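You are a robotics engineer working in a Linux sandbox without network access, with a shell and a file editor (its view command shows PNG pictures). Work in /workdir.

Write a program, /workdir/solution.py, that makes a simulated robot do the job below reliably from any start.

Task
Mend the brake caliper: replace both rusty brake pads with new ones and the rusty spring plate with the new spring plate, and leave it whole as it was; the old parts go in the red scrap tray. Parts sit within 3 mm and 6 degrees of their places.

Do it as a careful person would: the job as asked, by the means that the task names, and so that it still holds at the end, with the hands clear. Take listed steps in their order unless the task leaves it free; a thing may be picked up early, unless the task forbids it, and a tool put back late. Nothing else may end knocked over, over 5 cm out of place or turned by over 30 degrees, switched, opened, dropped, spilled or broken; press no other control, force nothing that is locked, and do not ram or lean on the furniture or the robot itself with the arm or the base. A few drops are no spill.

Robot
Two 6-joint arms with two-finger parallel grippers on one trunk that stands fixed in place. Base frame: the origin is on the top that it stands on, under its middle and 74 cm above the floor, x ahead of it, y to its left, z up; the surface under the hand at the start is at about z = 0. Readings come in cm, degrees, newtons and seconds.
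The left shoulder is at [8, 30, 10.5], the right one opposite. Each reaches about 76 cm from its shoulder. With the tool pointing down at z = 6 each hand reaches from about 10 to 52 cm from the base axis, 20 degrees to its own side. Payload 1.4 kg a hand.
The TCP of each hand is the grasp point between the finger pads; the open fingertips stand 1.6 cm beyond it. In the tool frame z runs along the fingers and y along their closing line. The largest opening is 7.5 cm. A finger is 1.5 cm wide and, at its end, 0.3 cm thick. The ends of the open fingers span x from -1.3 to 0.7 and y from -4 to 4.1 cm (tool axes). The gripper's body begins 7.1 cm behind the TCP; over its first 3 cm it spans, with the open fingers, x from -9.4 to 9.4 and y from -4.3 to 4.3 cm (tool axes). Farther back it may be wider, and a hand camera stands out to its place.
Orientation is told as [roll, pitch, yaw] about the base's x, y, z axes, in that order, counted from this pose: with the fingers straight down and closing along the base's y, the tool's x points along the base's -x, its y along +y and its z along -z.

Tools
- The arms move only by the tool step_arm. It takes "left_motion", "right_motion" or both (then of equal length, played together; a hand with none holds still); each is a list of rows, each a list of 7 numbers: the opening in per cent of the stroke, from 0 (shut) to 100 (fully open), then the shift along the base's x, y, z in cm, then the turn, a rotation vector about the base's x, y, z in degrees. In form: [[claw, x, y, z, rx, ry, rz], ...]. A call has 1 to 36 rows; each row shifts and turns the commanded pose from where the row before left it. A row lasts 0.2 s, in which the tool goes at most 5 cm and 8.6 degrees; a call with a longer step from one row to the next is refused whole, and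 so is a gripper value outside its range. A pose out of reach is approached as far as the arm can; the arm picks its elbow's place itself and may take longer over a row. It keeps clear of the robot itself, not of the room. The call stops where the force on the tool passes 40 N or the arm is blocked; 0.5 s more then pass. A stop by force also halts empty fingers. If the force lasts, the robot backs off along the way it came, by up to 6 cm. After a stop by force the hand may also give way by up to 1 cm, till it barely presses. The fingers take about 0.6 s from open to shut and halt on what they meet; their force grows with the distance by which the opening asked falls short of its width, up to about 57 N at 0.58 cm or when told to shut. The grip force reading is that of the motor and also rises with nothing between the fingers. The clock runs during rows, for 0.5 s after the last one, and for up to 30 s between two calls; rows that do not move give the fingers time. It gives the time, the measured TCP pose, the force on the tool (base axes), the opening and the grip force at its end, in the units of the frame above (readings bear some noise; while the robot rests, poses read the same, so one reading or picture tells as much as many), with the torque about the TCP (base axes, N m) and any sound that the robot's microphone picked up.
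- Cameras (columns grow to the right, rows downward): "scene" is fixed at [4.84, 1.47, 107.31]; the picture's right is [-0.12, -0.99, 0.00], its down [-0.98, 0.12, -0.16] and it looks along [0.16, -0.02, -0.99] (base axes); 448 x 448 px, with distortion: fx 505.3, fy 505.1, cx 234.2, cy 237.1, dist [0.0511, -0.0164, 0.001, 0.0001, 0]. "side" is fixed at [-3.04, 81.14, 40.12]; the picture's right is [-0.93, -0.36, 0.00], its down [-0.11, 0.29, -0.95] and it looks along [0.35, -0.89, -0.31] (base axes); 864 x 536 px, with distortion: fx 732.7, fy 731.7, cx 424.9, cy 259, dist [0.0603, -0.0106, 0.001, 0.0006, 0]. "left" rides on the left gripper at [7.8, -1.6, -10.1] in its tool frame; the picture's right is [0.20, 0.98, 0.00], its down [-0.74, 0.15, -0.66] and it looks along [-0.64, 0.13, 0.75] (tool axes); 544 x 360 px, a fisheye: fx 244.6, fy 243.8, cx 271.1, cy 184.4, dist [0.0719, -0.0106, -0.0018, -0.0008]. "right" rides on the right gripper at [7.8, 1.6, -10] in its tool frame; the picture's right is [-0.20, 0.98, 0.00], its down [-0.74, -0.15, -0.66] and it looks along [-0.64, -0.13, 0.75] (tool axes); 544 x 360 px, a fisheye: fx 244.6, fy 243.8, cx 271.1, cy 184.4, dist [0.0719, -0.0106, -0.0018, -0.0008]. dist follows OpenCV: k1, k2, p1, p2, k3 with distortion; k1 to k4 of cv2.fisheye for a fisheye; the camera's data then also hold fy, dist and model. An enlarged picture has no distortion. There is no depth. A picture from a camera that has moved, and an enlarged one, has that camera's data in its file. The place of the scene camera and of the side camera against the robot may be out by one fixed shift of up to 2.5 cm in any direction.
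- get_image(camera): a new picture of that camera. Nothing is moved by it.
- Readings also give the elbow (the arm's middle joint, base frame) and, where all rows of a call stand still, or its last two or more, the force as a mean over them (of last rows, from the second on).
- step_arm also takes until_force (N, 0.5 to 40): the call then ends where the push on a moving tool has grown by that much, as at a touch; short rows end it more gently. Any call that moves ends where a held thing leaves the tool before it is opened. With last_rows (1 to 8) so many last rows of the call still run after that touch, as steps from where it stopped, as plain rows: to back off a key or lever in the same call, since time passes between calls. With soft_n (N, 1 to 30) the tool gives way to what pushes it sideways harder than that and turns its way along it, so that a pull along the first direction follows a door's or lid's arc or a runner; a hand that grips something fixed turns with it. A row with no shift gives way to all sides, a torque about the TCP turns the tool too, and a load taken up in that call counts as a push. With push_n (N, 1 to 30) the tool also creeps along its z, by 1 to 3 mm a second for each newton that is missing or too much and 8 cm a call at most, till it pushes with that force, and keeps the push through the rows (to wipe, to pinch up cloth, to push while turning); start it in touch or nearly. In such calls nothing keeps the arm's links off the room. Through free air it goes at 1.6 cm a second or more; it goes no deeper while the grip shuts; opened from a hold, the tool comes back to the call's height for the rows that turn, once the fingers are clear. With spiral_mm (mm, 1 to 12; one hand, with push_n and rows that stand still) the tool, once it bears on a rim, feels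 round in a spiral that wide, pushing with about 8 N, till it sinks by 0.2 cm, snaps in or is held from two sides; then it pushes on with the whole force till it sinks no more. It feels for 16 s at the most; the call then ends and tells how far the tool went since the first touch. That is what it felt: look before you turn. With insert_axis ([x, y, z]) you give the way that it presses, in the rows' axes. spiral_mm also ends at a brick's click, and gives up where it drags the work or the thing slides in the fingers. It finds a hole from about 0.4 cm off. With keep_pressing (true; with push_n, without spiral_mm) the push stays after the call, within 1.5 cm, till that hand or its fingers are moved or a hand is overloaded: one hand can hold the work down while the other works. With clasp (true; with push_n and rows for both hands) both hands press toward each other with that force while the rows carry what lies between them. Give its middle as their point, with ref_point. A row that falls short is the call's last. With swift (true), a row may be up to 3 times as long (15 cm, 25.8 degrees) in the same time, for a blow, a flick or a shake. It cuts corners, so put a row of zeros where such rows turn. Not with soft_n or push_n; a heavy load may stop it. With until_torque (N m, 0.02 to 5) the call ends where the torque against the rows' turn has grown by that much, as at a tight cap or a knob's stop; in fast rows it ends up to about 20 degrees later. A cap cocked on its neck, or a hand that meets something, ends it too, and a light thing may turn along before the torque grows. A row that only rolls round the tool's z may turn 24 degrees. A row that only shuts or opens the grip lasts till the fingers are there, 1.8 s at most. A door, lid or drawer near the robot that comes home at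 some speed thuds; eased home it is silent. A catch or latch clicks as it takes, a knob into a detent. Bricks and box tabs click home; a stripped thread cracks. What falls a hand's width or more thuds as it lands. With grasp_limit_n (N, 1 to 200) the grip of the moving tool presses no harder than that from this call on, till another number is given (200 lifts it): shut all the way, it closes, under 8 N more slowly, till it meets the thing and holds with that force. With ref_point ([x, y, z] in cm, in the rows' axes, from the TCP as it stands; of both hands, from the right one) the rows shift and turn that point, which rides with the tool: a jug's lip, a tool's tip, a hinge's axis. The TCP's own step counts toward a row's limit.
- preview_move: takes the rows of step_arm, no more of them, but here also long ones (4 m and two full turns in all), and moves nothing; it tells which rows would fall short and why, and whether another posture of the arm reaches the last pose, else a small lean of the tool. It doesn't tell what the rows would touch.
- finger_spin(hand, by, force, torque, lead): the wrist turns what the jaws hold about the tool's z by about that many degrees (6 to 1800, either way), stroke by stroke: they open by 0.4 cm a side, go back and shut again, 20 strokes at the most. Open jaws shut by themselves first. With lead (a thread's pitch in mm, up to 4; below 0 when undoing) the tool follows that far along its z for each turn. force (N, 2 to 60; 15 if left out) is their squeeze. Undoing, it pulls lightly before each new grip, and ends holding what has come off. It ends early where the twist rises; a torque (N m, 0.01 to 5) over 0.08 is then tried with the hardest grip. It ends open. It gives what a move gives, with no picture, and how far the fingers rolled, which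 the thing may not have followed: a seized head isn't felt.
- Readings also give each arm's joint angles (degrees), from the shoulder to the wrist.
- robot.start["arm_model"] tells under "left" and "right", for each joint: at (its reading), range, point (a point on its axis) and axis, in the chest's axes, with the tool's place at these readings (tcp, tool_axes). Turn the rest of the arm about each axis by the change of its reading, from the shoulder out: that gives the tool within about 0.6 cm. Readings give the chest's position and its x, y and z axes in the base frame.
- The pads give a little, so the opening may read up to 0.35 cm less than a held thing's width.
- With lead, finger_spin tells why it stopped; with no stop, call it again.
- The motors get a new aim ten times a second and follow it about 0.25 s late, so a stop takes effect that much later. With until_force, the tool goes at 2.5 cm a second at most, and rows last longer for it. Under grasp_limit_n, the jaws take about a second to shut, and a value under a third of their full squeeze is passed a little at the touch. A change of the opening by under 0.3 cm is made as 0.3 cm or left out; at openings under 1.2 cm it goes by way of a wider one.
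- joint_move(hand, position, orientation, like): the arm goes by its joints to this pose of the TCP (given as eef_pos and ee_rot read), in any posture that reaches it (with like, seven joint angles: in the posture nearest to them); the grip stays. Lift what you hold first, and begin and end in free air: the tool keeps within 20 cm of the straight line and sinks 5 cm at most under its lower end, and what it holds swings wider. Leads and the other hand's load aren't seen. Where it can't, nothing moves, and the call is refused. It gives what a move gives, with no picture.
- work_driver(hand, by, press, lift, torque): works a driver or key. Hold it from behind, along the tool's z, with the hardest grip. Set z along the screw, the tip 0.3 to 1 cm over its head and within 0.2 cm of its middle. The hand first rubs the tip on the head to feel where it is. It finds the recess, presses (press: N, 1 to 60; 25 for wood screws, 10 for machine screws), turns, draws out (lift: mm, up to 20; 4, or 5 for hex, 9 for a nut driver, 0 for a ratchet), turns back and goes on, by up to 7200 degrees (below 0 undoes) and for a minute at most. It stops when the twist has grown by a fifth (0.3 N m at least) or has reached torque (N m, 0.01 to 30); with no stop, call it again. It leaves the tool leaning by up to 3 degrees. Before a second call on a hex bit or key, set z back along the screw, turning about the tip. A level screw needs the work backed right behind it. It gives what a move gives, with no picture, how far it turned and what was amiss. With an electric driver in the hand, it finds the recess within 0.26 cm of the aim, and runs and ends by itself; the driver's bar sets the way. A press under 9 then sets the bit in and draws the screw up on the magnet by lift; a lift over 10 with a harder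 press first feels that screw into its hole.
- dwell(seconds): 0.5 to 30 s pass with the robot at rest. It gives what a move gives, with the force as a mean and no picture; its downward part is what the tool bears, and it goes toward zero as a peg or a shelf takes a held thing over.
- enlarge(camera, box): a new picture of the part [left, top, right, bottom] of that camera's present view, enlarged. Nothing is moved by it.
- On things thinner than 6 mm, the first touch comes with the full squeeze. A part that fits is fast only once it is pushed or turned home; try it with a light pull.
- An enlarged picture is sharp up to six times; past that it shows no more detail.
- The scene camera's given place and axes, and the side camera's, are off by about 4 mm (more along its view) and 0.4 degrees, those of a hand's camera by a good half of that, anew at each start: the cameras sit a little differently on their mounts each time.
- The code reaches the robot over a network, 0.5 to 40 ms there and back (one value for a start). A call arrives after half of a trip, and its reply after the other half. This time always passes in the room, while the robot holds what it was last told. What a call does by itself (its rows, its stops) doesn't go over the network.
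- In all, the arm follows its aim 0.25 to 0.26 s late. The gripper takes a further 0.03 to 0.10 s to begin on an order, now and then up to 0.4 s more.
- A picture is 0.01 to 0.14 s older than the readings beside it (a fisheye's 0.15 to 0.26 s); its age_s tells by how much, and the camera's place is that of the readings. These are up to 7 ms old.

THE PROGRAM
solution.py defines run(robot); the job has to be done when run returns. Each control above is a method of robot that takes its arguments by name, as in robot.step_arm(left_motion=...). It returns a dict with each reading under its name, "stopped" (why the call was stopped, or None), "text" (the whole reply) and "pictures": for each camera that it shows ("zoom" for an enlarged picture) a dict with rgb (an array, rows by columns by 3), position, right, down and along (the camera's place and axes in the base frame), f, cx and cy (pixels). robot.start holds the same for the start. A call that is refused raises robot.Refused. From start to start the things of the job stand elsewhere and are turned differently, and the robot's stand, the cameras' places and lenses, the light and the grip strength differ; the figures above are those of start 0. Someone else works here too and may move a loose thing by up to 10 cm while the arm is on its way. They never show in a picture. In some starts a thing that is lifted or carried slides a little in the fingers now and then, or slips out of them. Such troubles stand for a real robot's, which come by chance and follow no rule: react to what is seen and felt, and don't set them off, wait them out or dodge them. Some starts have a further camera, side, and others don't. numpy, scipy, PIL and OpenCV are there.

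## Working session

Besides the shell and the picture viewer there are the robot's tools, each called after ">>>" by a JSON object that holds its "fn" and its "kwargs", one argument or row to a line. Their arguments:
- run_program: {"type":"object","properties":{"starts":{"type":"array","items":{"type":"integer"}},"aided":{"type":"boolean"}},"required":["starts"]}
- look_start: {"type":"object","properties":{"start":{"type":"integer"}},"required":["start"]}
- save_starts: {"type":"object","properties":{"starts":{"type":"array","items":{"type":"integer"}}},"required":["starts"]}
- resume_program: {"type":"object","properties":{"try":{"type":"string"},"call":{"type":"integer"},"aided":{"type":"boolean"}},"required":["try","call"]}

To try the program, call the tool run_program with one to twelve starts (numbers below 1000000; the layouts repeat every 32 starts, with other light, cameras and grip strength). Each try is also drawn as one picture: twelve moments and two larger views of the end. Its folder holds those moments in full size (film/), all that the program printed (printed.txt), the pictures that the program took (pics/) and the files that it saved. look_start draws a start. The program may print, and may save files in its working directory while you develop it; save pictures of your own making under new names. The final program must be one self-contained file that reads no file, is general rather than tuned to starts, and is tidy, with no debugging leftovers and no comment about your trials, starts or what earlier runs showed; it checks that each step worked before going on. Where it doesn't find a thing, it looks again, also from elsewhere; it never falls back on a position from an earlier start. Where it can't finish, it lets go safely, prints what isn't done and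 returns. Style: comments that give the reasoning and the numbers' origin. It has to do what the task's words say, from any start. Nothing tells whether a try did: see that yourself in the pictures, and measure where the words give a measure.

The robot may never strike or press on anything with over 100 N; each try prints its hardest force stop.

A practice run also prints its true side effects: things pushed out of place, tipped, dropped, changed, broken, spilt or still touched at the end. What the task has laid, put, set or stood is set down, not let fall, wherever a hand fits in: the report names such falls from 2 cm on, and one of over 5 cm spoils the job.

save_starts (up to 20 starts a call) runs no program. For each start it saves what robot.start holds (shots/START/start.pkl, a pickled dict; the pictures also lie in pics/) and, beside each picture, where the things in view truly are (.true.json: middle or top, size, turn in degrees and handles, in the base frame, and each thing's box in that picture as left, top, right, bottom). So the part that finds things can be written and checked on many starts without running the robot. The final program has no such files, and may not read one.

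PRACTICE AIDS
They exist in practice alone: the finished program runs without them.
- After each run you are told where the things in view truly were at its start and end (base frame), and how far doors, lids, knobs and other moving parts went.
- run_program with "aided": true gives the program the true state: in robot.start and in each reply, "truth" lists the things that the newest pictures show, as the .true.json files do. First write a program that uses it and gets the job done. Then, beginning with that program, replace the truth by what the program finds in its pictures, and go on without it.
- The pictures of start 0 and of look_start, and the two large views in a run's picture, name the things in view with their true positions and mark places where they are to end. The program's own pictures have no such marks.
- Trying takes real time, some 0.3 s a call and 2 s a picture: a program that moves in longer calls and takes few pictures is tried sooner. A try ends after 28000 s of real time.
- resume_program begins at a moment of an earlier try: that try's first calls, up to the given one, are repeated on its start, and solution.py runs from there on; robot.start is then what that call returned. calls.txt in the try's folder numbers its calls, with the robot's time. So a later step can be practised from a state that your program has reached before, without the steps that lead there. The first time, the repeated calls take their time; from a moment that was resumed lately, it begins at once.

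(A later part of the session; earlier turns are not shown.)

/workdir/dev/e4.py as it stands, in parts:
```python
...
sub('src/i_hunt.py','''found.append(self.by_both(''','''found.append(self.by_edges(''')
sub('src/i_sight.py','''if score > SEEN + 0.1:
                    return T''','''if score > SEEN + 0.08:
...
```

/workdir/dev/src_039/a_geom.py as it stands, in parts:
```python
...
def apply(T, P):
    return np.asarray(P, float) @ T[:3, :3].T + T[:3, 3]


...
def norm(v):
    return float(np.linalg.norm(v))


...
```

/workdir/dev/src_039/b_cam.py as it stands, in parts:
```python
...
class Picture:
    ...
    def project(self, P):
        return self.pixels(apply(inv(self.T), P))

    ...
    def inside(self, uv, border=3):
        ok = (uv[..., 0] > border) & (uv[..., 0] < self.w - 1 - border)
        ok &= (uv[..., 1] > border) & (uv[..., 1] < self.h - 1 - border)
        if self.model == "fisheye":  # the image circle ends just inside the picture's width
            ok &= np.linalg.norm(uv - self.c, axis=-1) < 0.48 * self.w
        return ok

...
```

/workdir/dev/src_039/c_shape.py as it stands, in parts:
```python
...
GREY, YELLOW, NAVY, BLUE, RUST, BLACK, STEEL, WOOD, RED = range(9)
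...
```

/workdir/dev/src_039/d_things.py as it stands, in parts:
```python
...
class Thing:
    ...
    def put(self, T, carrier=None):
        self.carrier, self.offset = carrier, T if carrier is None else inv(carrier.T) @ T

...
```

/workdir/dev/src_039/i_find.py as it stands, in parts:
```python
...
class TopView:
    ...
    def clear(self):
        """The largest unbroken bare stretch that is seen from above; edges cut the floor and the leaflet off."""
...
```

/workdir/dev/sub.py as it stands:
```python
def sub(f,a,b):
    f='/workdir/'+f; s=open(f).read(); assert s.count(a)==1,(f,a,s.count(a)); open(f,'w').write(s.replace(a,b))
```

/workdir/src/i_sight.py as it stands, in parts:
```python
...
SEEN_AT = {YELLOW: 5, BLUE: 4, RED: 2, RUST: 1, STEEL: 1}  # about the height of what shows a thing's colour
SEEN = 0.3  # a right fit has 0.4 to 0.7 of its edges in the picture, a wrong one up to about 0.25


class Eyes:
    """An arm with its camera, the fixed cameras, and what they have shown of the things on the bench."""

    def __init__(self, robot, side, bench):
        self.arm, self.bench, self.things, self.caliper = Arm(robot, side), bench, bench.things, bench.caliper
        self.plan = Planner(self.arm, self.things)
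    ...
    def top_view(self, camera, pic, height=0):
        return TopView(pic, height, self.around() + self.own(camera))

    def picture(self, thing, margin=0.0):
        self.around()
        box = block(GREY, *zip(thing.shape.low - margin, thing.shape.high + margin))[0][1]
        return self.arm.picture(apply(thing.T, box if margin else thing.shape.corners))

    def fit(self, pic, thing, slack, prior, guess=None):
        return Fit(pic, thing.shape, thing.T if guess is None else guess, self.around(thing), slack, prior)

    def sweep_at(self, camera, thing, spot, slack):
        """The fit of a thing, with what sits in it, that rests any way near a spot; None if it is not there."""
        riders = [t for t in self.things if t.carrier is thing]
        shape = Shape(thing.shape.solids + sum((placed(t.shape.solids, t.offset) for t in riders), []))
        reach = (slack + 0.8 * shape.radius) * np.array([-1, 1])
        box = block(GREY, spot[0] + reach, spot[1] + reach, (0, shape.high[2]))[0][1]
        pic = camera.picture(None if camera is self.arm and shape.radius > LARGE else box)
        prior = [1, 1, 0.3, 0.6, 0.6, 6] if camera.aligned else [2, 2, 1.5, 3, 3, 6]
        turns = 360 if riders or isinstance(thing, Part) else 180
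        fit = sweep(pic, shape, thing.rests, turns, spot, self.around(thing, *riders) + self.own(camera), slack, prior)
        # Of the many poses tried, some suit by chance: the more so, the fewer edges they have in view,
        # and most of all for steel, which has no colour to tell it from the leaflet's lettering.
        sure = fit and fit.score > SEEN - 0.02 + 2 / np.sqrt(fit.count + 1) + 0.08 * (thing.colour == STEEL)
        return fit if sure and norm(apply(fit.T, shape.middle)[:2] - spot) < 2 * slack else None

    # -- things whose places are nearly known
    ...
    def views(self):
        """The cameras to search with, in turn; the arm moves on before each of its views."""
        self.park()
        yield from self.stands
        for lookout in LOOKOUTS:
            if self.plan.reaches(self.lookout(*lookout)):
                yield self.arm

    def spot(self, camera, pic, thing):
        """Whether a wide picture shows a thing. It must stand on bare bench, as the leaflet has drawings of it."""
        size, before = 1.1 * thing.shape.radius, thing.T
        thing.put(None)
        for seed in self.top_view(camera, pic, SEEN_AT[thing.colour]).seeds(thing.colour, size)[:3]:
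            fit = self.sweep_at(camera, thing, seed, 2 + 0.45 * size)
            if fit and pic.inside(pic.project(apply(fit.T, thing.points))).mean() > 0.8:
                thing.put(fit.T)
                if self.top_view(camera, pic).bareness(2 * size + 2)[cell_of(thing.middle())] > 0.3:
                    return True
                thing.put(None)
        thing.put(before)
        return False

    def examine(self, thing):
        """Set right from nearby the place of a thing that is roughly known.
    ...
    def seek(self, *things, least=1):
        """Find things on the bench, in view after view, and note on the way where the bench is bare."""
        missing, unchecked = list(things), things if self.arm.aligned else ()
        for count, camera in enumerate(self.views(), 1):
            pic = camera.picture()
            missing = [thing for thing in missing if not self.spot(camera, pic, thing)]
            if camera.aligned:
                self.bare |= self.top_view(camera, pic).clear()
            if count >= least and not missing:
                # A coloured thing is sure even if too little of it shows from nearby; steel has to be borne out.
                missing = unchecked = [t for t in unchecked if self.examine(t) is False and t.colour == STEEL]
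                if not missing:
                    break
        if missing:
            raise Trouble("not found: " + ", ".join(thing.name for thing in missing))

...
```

```bash
cd /workdir && ls runs | tail -5 && cat dev/mk.sh dev/t55.py
```

```text
039_start270
039_start271
039_start273
039_start274
039_start276
#!/bin/bash
cd /workdir; cat "$@" > solution.py; python3 -m py_compile solution.py
exec(open('/workdir/dev/lib.py').read())
import re
N={'NEW_SPRING':'new spring plate','HOLDER':'pad holder','TRAY':'red scrap tray'}
rows=[]
for d in sorted(glob.glob('runs/0[23][0-9]_start*')):
    if not os.path.exists(d+'/log.txt'): continue
    L=open(d+'/log.txt').read(); m=re.search(r'===== seek tray.*?\n(.*?)===== remove_pin',L,re.S)
    if not m: continue
    k=int(d.split('start')[1])%32; tr=all_truth(k); lines=m.group(1).split('\n'); ex=set()
    for i,l in enumerate(lines):
        g=re.match(r'\s+(f\d+)_(\w+) SWEEP (\w+) \[(.*?)\] ([\d.]+) (\d+) \[(.*?)\] yaw (\S+) tilt (\d+)',l)
        if not g: continue
        p=np.array(g[7].split(),float); t=tr.get(N[g[2]])
        if t is None: continue
        c=np.array(t.get('centre',t.get('top'))[:2]); b=re.search(r'bareness ([\d.]+)',lines[i+1])
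        examine='travel' in lines[i-1]
        rows.append((d[5:],g[2],g[3],examine,float(g[5]),int(g[6]),norm(p[:2]-c),int(g[9]),b and float(b[1]),p))
        if examine: ex.add(g[2])
    if len(ex)<3: print(d,'not examined',set(N)-ex,[np.round(tr[N[n]]['centre'][:2]) for n in set(N)-ex if N[n] in tr])
for n in N:
    R=[r for r in rows if r[1]==n]; mar=lambda r: r[4]-(.28+2/np.sqrt(r[5]+1))
    print(n)
    print(' false wide',[(round(mar(r),2),r[7],r[8]) for r in sorted([r for r in R if r[6]>5 and not r[3]],key=lambda r:-mar(r))[:10]])
    print(' true wide',[round(mar(r),2) for r in sorted([r for r in R if r[6]<=5 and not r[3]],key=mar)[:25]])
    print(' examine',[(r[0],round(mar(r),2),round(r[6])) for r in sorted([r for r in R if r[3]],key=mar)[:6]])
```

```bash
cd /workdir && grep -n "SWEEP\|=====\|TROUBLE\|bareness" runs/039_start273/log.txt | head -70; python3 dev/t55.py 2>&1 | tail -15
```

```text
1:===== seek caliper #4 8s
3:  f002_CALIPER SWEEP scene [ 38.5 -22.5] 0.55 869 [ 38.78 -22.26   1.89] yaw -45 tilt 0 17.6s
4:     bareness 0.73
6:===== calibrate #8 36s
8:  f003_CALIPER SWEEP hand [ 38.78 -22.26] 0.41 705 [ 38.8  -22.06  -0.12] yaw -44 tilt 1 26.0s
29:  f014_CALIPER SWEEP scene [ 37.94 -22.24] 0.57 865 [ 38.78 -22.24   1.91] yaw -45 tilt 0 11.2s
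30:  f015_CALIPER SWEEP side [ 37.94 -22.24] 0.51 587 [ 38.69 -21.98   1.43] yaw -45 tilt 0 15.6s
32:===== seek tray pad holder new spring plate #42 151s
35:  f017_TRAY SWEEP scene [ 63.  -42.5] 0.59 489 [ 62.75 -42.42   0.1 ] yaw 135 tilt 0 32.7s
36:     bareness 0.68
37:  f018_HOLDER SWEEP scene [ 16.5 -13. ] 0.60 1107 [ 16.1  -13.55  -0.08] yaw 102 tilt 0 14.4s
38:     bareness 0.69
39:  f019_NEW_SPRING SWEEP scene [16.5  5.5] 0.78 418 [14.46  5.19 -0.13] yaw -68 tilt 0 20.4s
40:     bareness 0.89
53:  f026_TRAY SWEEP hand [ 62.74 -42.41] 0.76 322 [ 62.85 -42.27   0.21] yaw 135 tilt 0 5.3s
55:  f027_NEW_SPRING SWEEP hand [14.45  5.19] 0.44 528 [14.08  5.13 -0.13] yaw -68 tilt 0 7.4s
58:  f029_NEW_SPRING SWEEP hand [15.5  5. ] 0.45 442 [14.13  5.09 -0.13] yaw 112 tilt 0 5.1s
59:  f030_NEW_SPRING SWEEP hand [57. 12.] 0.20 452 [46.43 10.57  1.76] yaw -48 tilt 108 9.5s
60:  f031_NEW_SPRING SWEEP hand [61.5 24. ] 0.25 56 [63.75 26.17  3.29] yaw -41 tilt 148 5.5s
63:  f033_NEW_SPRING SWEEP hand [ 25. -63.] 0.12 157 [ 27.45 -66.76   0.01] yaw -135 tilt 0 7.9s
64:  f034_NEW_SPRING SWEEP hand [ 47.5 -39. ] 0.13 232 [ 48.34 -41.95   3.34] yaw -114 tilt 148 5.5s
65:  f035_NEW_SPRING SWEEP hand [ 60. -16.] 0.24 226 [ 64.43 -13.18  -0.05] yaw -54 tilt 0 3.9s
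68:  f037_NEW_SPRING SWEEP hand [16.5  5. ] 0.49 424 [14.1   5.19 -0.14] yaw -68 tilt 0 4.9s
69:     bareness 0.87
71:  f038_NEW_SPRING SWEEP hand [14.1   5.19] 0.45 526 [14.08  5.16 -0.16] yaw -68 tilt 0 2.6s
74:  f040_NEW_SPRING SWEEP hand [  7.  -32.5] 0.24 168 [  7.84 -29.82   3.29] yaw 57 tilt 148 3.8s
75:  f041_NEW_SPRING SWEEP hand [  4. -41.] 0.12 252 [  5.06 -40.75   3.32] yaw 95 tilt 148 3.8s
76:  f042_NEW_SPRING SWEEP hand [ 14.5 -52. ] 0.00 125 [ 11.98 -57.82   3.3 ] yaw 47 tilt 148 4.3s
77:TROUBLE not found: new spring plate @run,run,g,seek #94
78:===== stand_back #94 408s
79:===== withdraw #94 408s
runs/039_start260 not examined {'HOLDER'} [array([ 10., -14.])]
runs/039_start265 not examined {'HOLDER'} [array([ 20., -16.])]
runs/039_start271 not examined {'NEW_SPRING'} [array([16., 20.])]
NEW_SPRING
 false wide [(np.float64(0.06), 0, 0.69), (np.float64(0.03), 148, 0.77), (np.float64(0.03), 0, None), (np.float64(0.0), 149, None), (np.float64(-0.02), 148, None), (np.float64(-0.04), 0, None), (np.float64(-0.04), 149, None), (np.float64(-0.04), 0, None), (np.float64(-0.06), 148, None), (np.float64(-0.07), 108, None)]
 true wide [np.float64(-0.27), np.float64(-0.2), np.float64(-0.07), np.float64(-0.07), np.float64(0.12), np.float64(0.13), np.float64(0.14), np.float64(0.14), np.float64(0.15), np.float64(0.15), np.float64(0.15), np.float64(0.16), np.float64(0.16), np.float64(0.17), np.float64(0.19), np.float64(0.19), np.float64(0.2), np.float64(0.2), np.float64(0.21), np.float64(0.22), np.float64(0.22), np.float64(0.22), np.float64(0.22), np.float64(0.23), np.float64(0.23)]
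 examine [('036_start225', np.float64(-0.17), 43), ('029_start30', np.float64(-0.1), 19), ('030_start186', np.float64(0.1), 0), ('036_start240', np.float64(0.12), 1), ('030_start176', np.float64(0.12), 1), ('030_start191', np.float64(0.14), 1)]
HOLDER
 false wide [(np.float64(-0.13), 0, None), (np.float64(-0.13), 0, None), (np.float64(-0.15), 0, None), (np.float64(-0.16), 0, None), (np.float64(-0.18), 0, None), (np.float64(-0.18), 0, None), (np.float64(-0.18), 0, None), (np.float64(-0.19), 0, None), (np.float64(-0.19), 0, None), (np.float64(-0.2), 0, None)]
 true wide [np.float64(-0.07), np.float64(0.09), np.float64(0.11), np.float64(0.13), np.float64(0.14), np.float64(0.15), np.float64(0.16), np.float64(0.17), np.float64(0.17), np.float64(0.18), np.float64(0.18), np.float64(0.19), np.float64(0.19), np.float64(0.19), np.float64(0.2), np.float64(0.2), np.float64(0.2), np.float64(0.21), np.float64(0.21), np.float64(0.21), np.float64(0.22), np.float64(0.22), np.float64(0.22), np.float64(0.22), np.float64(0.22)]
 examine [('039_start270', np.float64(0.09), 0), ('036_start224', np.float64(0.09), 1), ('030_start191', np.float64(0.1), 1), ('036_start235', np.float64(0.12), 0), ('036_start230', np.float64(0.13), 1), ('032_start202', np.float64(0.13), 1)]
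TRAY
 false wide [(np.float64(-0.01), 1, None), (np.float64(-0.01), 2, None), (np.float64(-0.03), 1, None), (np.float64(-0.04), 0, None), (np.float64(-0.05), 1, None), (np.float64(-0.1), 1, None), (np.float64(-0.11), 0, None), (np.float64(-0.14), 0, None), (np.float64(-0.15), 2, None), (np.float64(-0.15), 0, None)]
 true wide [np.float64(-0.21), np.float64(-0.2), np.float64(-0.19), np.float64(-0.18), np.float64(-0.16), np.float64(-0.15), np.float64(-0.14), np.float64(-0.14), np.float64(-0.13), np.float64(-0.11), np.float64(-0.06), np.float64(-0.06), np.float64(-0.05), np.float64(-0.03), np.float64(-0.03), np.float64(-0.02), np.float64(-0.0), np.float64(-0.0), np.float64(0.02), np.float64(0.03), np.float64(0.03), np.float64(0.04), np.float64(0.04), np.float64(0.04), np.float64(0.04)]
 examine [('030_start186', np.float64(-0.09), 1), ('030_start183', np.float64(-0.06), 1), ('029_start5', np.float64(0.0), 1), ('030_start189', np.float64(0.01), 1), ('028_start30', np.float64(0.04), 1), ('030_start173', np.float64(0.07), 2)]
```

```bash
cd /workdir && cat src/k_job.py
```

```text
# ---------------------------------------------------------------------------
# The steps of the job. Each can be begun again from wherever a try left its part.
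# ---------------------------------------------------------------------------

ROLLS = [turn(x=roll) for roll in (0, 10, -10, 20, -20, 30, -30)]  # the hand may stand at any of these about a pin
PIN_WAY = (move(), move(0.5, 0, 5), move(11))  # a pin that the hand holds: home, from above, and drawn out
TIGHT = 4.0  # a pin sits tight over this much of its way


class Job(Hand):

    # -- parts in the caliper

    def seat(self, part):
        return self.caliper.T @ part.seat

    def misfit(self, part, T):
        """How far a part at pose T is along its way out of its seat, how far beside that way, and how much turned."""
        middle, out = pose(part.shape.middle), unit(part.way_out)
        off = gap(middle, inv(self.seat(part)) @ part.alike(T, self.seat(part)) @ middle)
        return off[:3] @ out, norm(np.cross(off[:3], out)), norm(off[3:])

    def is_lodged(self, part, T):
        along, beside, turned_by = self.misfit(part, T)
        return along < norm(part.way_out) - 0.3 and beside < 0.7 and turned_by < 10

    def is_home(self, part):
        """By the task's 0.3 cm and 6 degrees."""
        along, beside, turned_by = self.misfit(part, part.T)
        return part.carrier is self.caliper and np.hypot(along, beside) < 0.3 and turned_by < 6

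    def sight_lodged(self, part):
        """Set right the place of a part that is in its seat or on its way out of it; tells whether it is there."""
        seat = self.seat(part)
        part.put(seat @ pose(part.way_out / 2))
        pic, fits = self.picture(part, 0.5 + norm(part.way_out) / 3), []
        sizes = [0.5, 0.05, 0.05, 0.5, 0.5, 0.5] if part.shape is PIN else [0.15, 0.15, 0.4, 1.5, 1.5, 1.5]
        for shift in part.shifts():
            fits.append(self.fit(pic, part, 0.5, doubt(sizes, pose(part.shape.middle)), seat @ pose(shift)))
            if fits[0].score > 0.45:
                break
        fit = max(fits, key=lambda f: f.score)
        part.put(fit.T if fit.score > SEEN else seat, self.caliper)
        return fit.score > SEEN

    def serves(self, part, T, margin):
        """Whether the arm, with the tool at T on a part, reaches all along the part's way in and out."""
        ends = [self.seat(part), self.seat(part) @ pose(part.way_out)]
        return any(self.plan.allows([end @ roll @ T for end in ends], 0, self.things, margin=margin)
                   for roll in (ROLLS if part.shape is PIN else [move()]))

    def suited(self, part):
        return [grasp for grasp in part.proper if self.serves(part, grasp.T, 4)]

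    def fetch(self, part):
        """Get a part into the hand by a grasp that suits its seat; if need be, set it down in a handier way first."""
        wanted = self.suited(part)
        for _ in range(4):
            if self.plan.held is None:
                self.pick(part, wanted)
            self.sight_held()
            T = inv(self.plan.grip)
            misses = [gap(T, grasp.T) for grasp in wanted]
            if any(norm(d[:3]) < 1.2 and norm(d[3:]) < 14 for d in misses) and self.serves(part, T, 1):
                return
            self.lay_down(wanted)
        raise Trouble(f"the {part.name} could not be turned right")

    def take_out(self, part):
        """Lift a pad or a spring plate out of the caliper, if it is in there."""
        if part.carrier is self.caliper:
            grasp = first(self.suited(part), f"reach the {part.name}")
            self.arm.opening = grasp.opening
            self.plan.go(self.plan.eased(move(z=4.5) @ part.T @ grasp.T))
            self.sight_caliper()
            self.close_on(part, grasp, 2.6 * UP)
            self.lift(3)

    def leave(self, part, opening, way):
        """Let go of a part that has gone into its seat, and see that it sits there."""
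        if self.misfit(part, self.held_pose())[0] > 0.7:
            raise Trouble(f"the {part.name} did not go all the way in")
        part.put(self.seat(part), self.caliper)
        self.let_go(opening, way)
        if not (self.sight_lodged(part) and self.is_home(part)):
            raise Trouble(f"the {part.name} does not sit right")

    def share_out_pads(self):
        """The new pads are alike: take them in the order, and to the seats, that need no change of grasp."""
        holder, pads = self.bench.holder, self.bench.pads

        def arrange(slots, seats):
            for pad, slot, seat in zip(pads, slots, seats):
                pad.carrier, pad.offset, pad.seat = holder, slot, seat

        def merit(plan):
            arrange(*plan)
            direct = 0
            for pad in pads:
                direct += any(self.holds(pad, pad.T, self.suited(pad)))
                pad.put(self.seat(pad), self.caliper)
            return direct

        if all(pad.carrier is holder for pad in pads):
            orders = itertools.permutations([pad.offset for pad in pads]), itertools.permutations(PAD_SEATS)
            arrange(*max(itertools.product(*orders), key=merit))

    def fit_pad(self, pad):
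        arm, plan = self.arm, self.plan
        if self.is_home(pad):
            return
        self.share_out_pads()
        self.take_out(pad)
        self.fetch(pad)
        plan.go(self.at(self.seat(pad) @ move(-0.6, 0, 7.4)))
        self.sight_caliper()
        self.sight_held()
        seat = self.seat(pad)
        # In between the bridges, well clear of the wall; then along the wall past the disc's top; then down freely.
        start = self.at(seat @ move(-0.6, 0, 7.0))
        arm.settle(start, 0.1, apply(plan.grip, (0, 0, 0)))
        if not arm.push(start, -2.5 * UP, 0.5, 0.35):
            raise Trouble("a new pad caught on a bridge")
        arm.push(self.at(seat @ move(-0.6, 0, 4.5)), 0.85 * seat[:3, 0], 0.45, 1.0)
        if not arm.push(self.at(seat @ move(0.25, 0, 4.5)), -1.8 * UP, 0.6, 0.4):
            raise Trouble("a new pad caught on the disc")
        arm.push(self.at(seat @ move(-0.1, 0, 2.7)), -2.8 * UP, 0.6, 0.4)
        self.leave(pad, 2.4, 4.5 * UP)

    def fit_spring(self, spring):
        arm, plan = self.arm, self.plan
        if self.is_home(spring):
            return
        self.take_out(spring)
        self.fetch(spring)

        def over(x, z, roll):
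            T = self.seat(spring) @ move(x, 0, z)
            return plan.eased(self.at(T @ turn(y=roll)), T[:3, 3], self.caliper.T[:3, 0])

        plan.go(over(0.35, 5.8, -14))
        self.sight_caliper()
        self.sight_held()
        # It has 0.1 cm of play between the pads' tabs. So it is rolled, goes in with its low side first,
        # and is laid against that tab before the high side follows.
        arm.settle(over(0.35, 5.4, -14), 0.1, apply(plan.grip, (0, 0, 0)))
        for x, z, roll in [(0.35, 4.9, -14), (0.35, 4.35, -14), (0, 4.35, -14), (-0.35, 4.35, -14),
                           (-0.35, 3.85, -14), (-0.3, 3.35, -14), (-0.1, 2.8, -7), (0, 2.2, 0),
                           (0, 1.6, 0), (0, 1.1, 0), (0, 0.5, 0), (0, -0.1, 0)]:
            goal = over(x, z, roll)
            arm.play([arm.angles(goal)])
            if arm.T[2, 3] - goal[2, 3] > 0.4 and z > 0:
                raise Trouble("the new spring plate caught")
        self.leave(spring, 2.8, 5 * UP)

    # -- pins

    def grip_pin(self, pin):
        """Take hold of the head of a pin that is in the caliper; gives its seat, rolled as the hand stands."""
        roll, grasp = first(((roll, g) for g in pin.pulling for roll in ROLLS
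                             if self.plan.allows([self.seat(pin) @ roll @ M @ g.T for M in PIN_WAY],
                                                 g.opening, [pin], room=0.1, margin=10)), "reach a pin")
        pin.put(pin.alike(pin.T, self.seat(pin) @ roll), self.caliper)
        self.arm.opening = grasp.opening
        self.plan.go(pin.T @ PIN_WAY[1] @ grasp.T)
        self.sight_caliper()
        self.close_on(pin, grasp, pin.T[:3, :3] @ (0.2, 0, 2.0))
        return self.seat(pin) @ roll

    def pin_out(self, pin):
        """By how much the held pin stands out of its seat."""
        return self.misfit(pin, self.held_pose())[0]

    def remove_pin(self, pin):
        if pin.carrier is self.caliper:
            seat = self.grip_pin(pin)
            if self.pin_out(pin) < TIGHT:
                self.arm.drive(self.at(seat)[:3, :3], (0, 0, 0.7), seat[:3, 0], TIGHT + 0.5 - self.pin_out(pin))
            if self.pin_out(pin) < TIGHT - 1:
                raise Trouble("a pin is stuck")
            self.arm.glide(self.at(seat @ move(SHAFT + 2)))
        elif self.plan.held is None:
            if pin.middle()[2] < 1 and any(self.holds(pin, pin.T, pin.proper)):
                return
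            self.pick(pin, pin.proper)
        self.sight_held()
        self.lay_down(pin.proper)

    def thread_pin(self, pin):
        """Bring the held pin's tip into its hole; gives its seat, rolled as the hand stands."""
        arm, plan = self.arm, self.plan
        roll = first((roll for roll in ROLLS if plan.allows([self.at(self.seat(pin) @ roll @ M) for M in PIN_WAY],
                                                            3, room=0.05, margin=10)), "put a pin in")
        # The hole is hidden once the pin is in line with it, so the last look is from above.
        plan.go(self.at(self.seat(pin) @ roll @ move(3, 0, 5)))
        self.sight_caliper()
        seat = self.seat(pin) @ roll
        arm.glide(plan.eased(self.at(seat @ move(SHAFT + 2, 0, 3))))
        self.sight_held()
        arm.glide(self.at(seat @ move(SHAFT + 1.5)))
        # The tip finds the hole from 0.3 cm off. Its height is the least sure, and it sinks a little as it goes.
        for aside, up in [(0, 0), (0, 1), (0, -1), (0, 2), (0, -2), (1, 0), (-1, 0), (0, 3), (0, -3)]:
            start = self.at(seat @ move(SHAFT + 0.7, 0.35 * aside, 0.1 + 0.45 * up))
            arm.settle(start, 0.1, apply(plan.grip, (-SHAFT, 0, 0)))
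            if arm.push(start, -2.4 * seat[:3, 0], 0.6, 0.6):
                return seat
        arm.glide(self.at(seat @ move(SHAFT + 1.5)))
        raise Trouble("a pin did not find its hole")

    def fit_pin(self, pin):
        arm = self.arm
        if self.is_home(pin):
            return
        if pin.carrier is self.caliper:
            seat = self.grip_pin(pin)
        else:
            self.fetch(pin)
            seat = self.thread_pin(pin)
        inward, out = -seat[:3, 0], self.pin_out(pin)
        arm.push(self.at(seat @ move(out)), out * inward, 0.7, 0.9)
        R, point = self.at(seat)[:3, :3], apply(self.plan.grip, (1.4, 0, 0))
        force = arm.drive(R, point, inward, self.pin_out(pin) + 0.5)
        # Stay on it for a moment, then ease off, so that the hand does not spring forward when it opens.
        for share in (0.85, 0.85, 0.1):
            arm.bear(R, share * force * inward, point)
        self.leave(pin, 3.0, seat[:3, :3] @ (0.5, 0, 5))

    # -- the old parts

    def berths(self, part):
        """Ways to lay the held part in the tray: its poses there as it is let go and as it comes to lie.

        The pads go flat to the far wall, where the tipped hand clears the rim, and the spring plate to the
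        near one. Only where the floor has no room does a part go on top of another.
        """
        tray, base, is_pad = self.bench.tray, self.arm.real.base[:2], isinstance(part, Pad)
        obstacles, inside = self.plan.obstacles(tray), np.subtract(TRAY_INSIDE, 0.7)
        for height in (0.05, 0.5, 2.0):
            options = []
            for yaw, (rest, tip) in itertools.product(range(0, 360, 15), part.lays[is_pad:]):
                start, end = (flat(0, 0, yaw, TRAY_FLOOR + height) @ T for T in part.lay(rest, tip))
                P, pointing = apply(end, part.shape.corners)[:, :2], (tray.T @ self.at(start))[:3, 2]
                if pointing[2] < -0.5 and pointing[:2] @ unit(tray.T[:2, 3] - base) > 0.1:
                    for spot in itertools.product(*np.linspace(-inside - P.min(0), inside - P.max(0), 8).T):
                        far = norm(apply(tray.T, (*spot, 0))[:2] - base)
                        cost = 0.2 * abs((yaw + 45) % 90 - 45) + abs(tip) + (-far if is_pad else far)
                        options.append((cost, len(options), move(*spot) @ start, move(*spot) @ end))
            for _, _, start, end in sorted(options):
                goal = self.at(tray.T @ start)
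                if (goal[:2, 2] @ unit(goal[:2, 3] - base) > 0.2
                        and distance(apply(tray.T @ end, part.points), obstacles, 0.5) >= 0.5
                        and self.plan.allows([goal, move(z=4) @ goal], parting(goal, self.arm.width),
                                             room=0.4, margin=8)):
                    yield start, end

    def scrap(self, part):
        tray = self.bench.tray
        if part.carrier is tray:
            return
        self.take_out(part)
        if self.plan.held is None:
            self.pick(part, part.proper)
        self.sight_held()
        for sure in (False, True):
            start, end = first(self.berths(part), f"lay the {part.name} in the tray")
            self.plan.go(move(z=4) @ self.at(tray.T @ start))
            if self.sight(tray, 1.0) or sure:
                break
            if not self.examine(tray):  # it may only be that too little of it showed
                self.seek(tray)
        self.set_down(tray.T @ start, tray.T @ end, tray)

    # -- after trouble

    def withdraw(self):
        """Get the hand out into free air, with the part if that is still in it and comes along."""
        arm, part, start = self.arm, self.plan.held, self.arm.T
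        if part:
            part.put(self.held_pose())
            with contextlib.suppress(Trouble):
                arm.glide(start, rest=2)
                if not (part.shape is PIN and self.is_lodged(part, part.T)):
                    return self.lift()
            if arm.width > EMPTY:
                arm.glide(start)
            self.let_go(parting(start, arm.width), 4 * free_side(start))
        with contextlib.suppress(Trouble):
            self.lift()

    def relocate(self, part, patient):
        """Find a part again, and note whether it is in the caliper or the tray.

        One that has fallen into the tray is to be taken up and laid there properly, while patience lasts.
        """
        bench, lost_at = self.bench, part.T
        if part.carrier is bench.holder:
            with contextlib.suppress(Trouble):
                self.seek(bench.holder)
        T = part.alike(self.find(part), self.seat(part))
        P, middle = apply(T, part.shape.corners), apply(T, part.shape.middle)
        floors = [(bench.tray, TRAY_FLOOR), (bench.holder, TRAY_FLOOR), (self.caliper, 1.0)]
        T = part.settled(T, next((level for thing, level in floors if thing.spans(middle)), 0.0))
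        in_tray = bench.tray.spans(middle) and P[:, 2].min() < TRAY_RIM
        laid = part.carrier is bench.tray and bench.tray.spans(P).all()
        scrapped = in_tray and (laid or not patient)
        part.trail.append(lost_at)
        part.put(T, self.caliper if self.is_lodged(part, T) else bench.tray if scrapped else None)

    def persist(self, step, part, tries=8):
        """Do a step. After trouble, see how things stand and begin it again; in the end with a new hold."""
        for attempt in range(tries):
            try:
                if attempt:
                    self.withdraw()
                    if self.plan.held is None:
                        self.relocate(part, patient=attempt < 4)
                    elif attempt % 3 == 0:
                        self.sight_held()
                        self.lay_down(part.proper)
                return step(self, part)
            except Trouble:
                if attempt == tries - 1:
                    raise

    def stand_back(self):
        """Lay down what is still in the hand, and get clear."""
        for action in (self.withdraw, lambda: self.plan.held and self.lay_down(), self.park):
            with contextlib.suppress(Trouble):
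                action()


def begin(robot, bench):
    """Get both arms out of the view, find the caliper, and give the work to the arm that is nearer to it."""
    left, right = Job(robot, "left", bench), Job(robot, "right", bench)
    for job in (left, right):
        job.arm.glide(job.lookout(0, 0), pace=2.5)
        job.park()
    for job, other in ((left, right), (right, left)):
        job.plan.fixed.append((arm_shape(other.arm), np.eye(4)))
    for job in (left, right):
        if bench.caliper.T is None:
            with contextlib.suppress(Trouble):
                job.seek(bench.caliper)
            job.park()
    if bench.caliper.T is None:
        raise Trouble("not found: caliper")
    return min((left, right), key=lambda job: norm(job.arm.real.base - bench.caliper.middle()))


def run(robot):
    bench, job = Bench(), None
    steps = ([("take out", Job.remove_pin, pin) for pin in bench.pins]
             + [("scrap", Job.scrap, part) for part in bench.old]
             + [("fit", Job.fit_pad, pad) for pad in bench.pads] + [("fit", Job.fit_spring, bench.spring)]
             + [("put back", Job.fit_pin, pin) for pin in bench.pins])
    try:
        job = begin(robot, bench)
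        job.calibrate()
        job.seek(bench.tray, bench.holder, bench.spring, least=len(job.stands) + 5)
        for verb, step, part in list(steps):
            try:
                job.persist(step, part)
                steps.remove((verb, step, part))
            except Trouble as trouble:
                if part not in bench.old or part.carrier is bench.caliper or job.plan.held:
                    raise
                print(f"Going on without the {part.name}, which is out of the caliper: {trouble}.")
                bench.things.remove(part)
    except (Trouble, robot.Refused) as trouble:
        print(f"Gave up: {trouble}.")
    if job:
        job.stand_back()
    print("Not done: " + ", ".join(f"{verb} a {part.name}" for verb, _, part in steps) + "." if steps
          else "The caliper is mended, and the old parts are in the tray.")
```

```bash
cd /workdir && cat > /tmp/e1.py <<'EOF'
exec(open('dev/sub.py').read())
f='src/i_sight.py'
sub(f,'''SEEN = 0.3  # a right fit has 0.4 to 0.7 of its edges in the picture, a wrong one up to about 0.25

''','''SEEN = 0.3  # a right fit has 0.4 to 0.7 of its edges in the picture, a wrong one up to about 0.25


def over_chance(fit):
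    """Of the many poses that a sweep tries, some suit by chance: the more so, the fewer edges they have in view."""
    return fit.score - (SEEN - 0.02 + 2 / np.sqrt(fit.count + 1)) if fit else -1.0

''')
sub(f,'''        # Of the many poses tried, some suit by chance: the more so, the fewer edges they have in view,
        # and most of all for steel, which has no colour to tell it from the leaflet's lettering.
        sure = fit and fit.score > SEEN - 0.02 + 2 / np.sqrt(fit.count + 1) + 0.08 * (thing.colour == STEEL)
        return fit if sure and norm(apply(fit.T, shape.middle)[:2] - spot) < 2 * slack else None
''','''        return fit if over_chance(fit) > 0 and norm(apply(fit.T, shape.middle)[:2] - spot) < 2 * slack else None
''')
sub(f,'''        """Whether a wide picture shows a thing. It must stand on bare bench, as the leaflet has drawings of it."""
        size, before = 1.1 * thing.shape.radius, thing.T
        thing.put(None)
''','''        """How surely a wide picture shows a thing; 0 if not.

        It must stand on bare bench, as the leaflet has drawings of it. More is asked of steel, which has
        no colour to tell it from the leaflet's lettering.
        """
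        size, before, bar = 1.1 * thing.shape.radius, thing.T, 0.08 * (thing.colour == STEEL)
        thing.put(None)
''')
sub(f,'''            if fit and pic.inside(pic.project(apply(fit.T, thing.points))).mean() > 0.8:''',
'''            if over_chance(fit) > bar and pic.inside(pic.project(apply(fit.T, thing.points))).mean() > 0.8:''')
sub(f,'''                    return True
                thing.put(None)
        thing.put(before)
        return False
''','''                    return over_chance(fit)
                thing.put(None)
        thing.put(before)
        return 0.0
''')
sub(f,'''        missing, unchecked = list(things), things if self.arm.aligned else ()
        for count, camera in enumerate(self.views(), 1):
            pic = camera.picture()
            missing = [thing for thing in missing if not self.spot(camera, pic, thing)]
            if camera.aligned:
                self.bare |= self.top_view(camera, pic).clear()
            if count >= least and not missing:
                # A coloured thing is sure even if too little of it shows from nearby; steel has to be borne out.
                missing = unchecked = [t for t in unchecked if self.examine(t) is False and t.colour == STEEL]
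                if not missing:
                    break
''','''        missing, unchecked, sureness = list(things), things if self.arm.aligned else (), {}
        for count, camera in enumerate(self.views(), 1):
            pic = camera.picture()
            sureness.update({thing: self.spot(camera, pic, thing) for thing in missing})
            missing = [thing for thing in missing if not sureness[thing]]
            if camera.aligned:
                self.bare |= self.top_view(camera, pic).clear()
            if count >= least and not missing:
                # Too little of a thing may show from nearby, so only a faint find of steel has to be borne out.
                missing = unchecked = [t for t in unchecked
                                       if self.examine(t) is False and t.colour == STEEL and sureness[t] < 0.2]
                if not missing:
                    break
''')
EOF
python3 /tmp/e1.py && dev/mk.sh src/*.py dev/state.py dev/dbg.py && grep -n "spot\|sweep_at" dev/dbg.py dev/mock.py dev/state.py; grep -n "class Fit" -A12 src/e_track.py | head -40; grep -n "__len__\|__bool__\|__eq__\|dataclass" src/*.py
```

```text
dev/dbg.py:36:def sweep(pic,shape,rests,turns,spot,others,slack,prior):
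dev/dbg.py:37:    t=time.time(); f=_sweep(pic,shape,rests,turns,spot,others,slack,prior); L=sys._getframe(1).f_locals
dev/dbg.py:39:    n=savefit(pic,shape,f,others,tag='f',name=_NAMES[id(L['thing'].shape)],spot=spot,slack=slack,prior=prior)
dev/dbg.py:40:    log(' ',n,'SWEEP',getattr(L['camera'],'name','hand'),np.array(spot),*(('%.2f'%f.score,f.count,f.T[:3,3],'yaw %.0f tilt %.0f'%(yaw_of(f.T),tilt_of(f.T))) if f else ()),'%.1fs'%(time.time()-t)); return f
dev/dbg.py:120:def looks(self,part,spot,close):
dev/dbg.py:121:    t=time.time(); L=_looks(self,part,spot,close); DBG['n']+=1; n='L%03d_%s'%(DBG['n'],_NAMES[id(part.shape)]); DBG['L']=n,L; DBG['ag']=[]
dev/dbg.py:122:    pickle.dump(dict(pics=[(packpic(l.pic),[(_NAMES.get(id(s)),M) for s,M in l.known]) for l in L],spot=spot,close=close,part=part.name,T=part.T,seat=self.seat(part),truth=truth_of(part)),open(n+'.pkl','wb'))
dev/dbg.py:124:    log(' ',n,'close' if close else 'wide',spot,len(L),'truth',truth_of(part)); return L
dev/dbg.py:127:def best(self,spot,likely,perch):
dev/dbg.py:128:    t=time.time(); s,T2=_best(self,spot,likely,perch); L,shape=self.looks,self.part.shape
dev/dbg.py:130:    d=unit([spot[:2].tolist()+[2]-l.pic.T[:3,3] if 0 else np.r_[spot[:2],2]-l.pic.T[:3,3] for l in L])
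107:class Fit:
108-    """A shape's pose T, as fitted to a picture from a guess.
109-
110-    slack: how far off (cm) the guess may be. prior: the covariance of the guess in the shape's own
111-    six shifts and turns. others: (shape, pose) of what may hide it or lie behind it.
112-    score is the share of its edges that the picture shows; spread the covariance of the pose.
113-    """
114-
115-    def __init__(self, pic, shape, guess, others, slack, prior):
116-        self.T, self.score, self.count, self.spread = guess, 0.0, 0, prior
117-        first = T = inv(pic.T) @ guess
118-        others = [(s, inv(pic.T) @ M) for s, M in others]
119-        scale = pic.f[0] / norm(apply(T, shape.middle))
```

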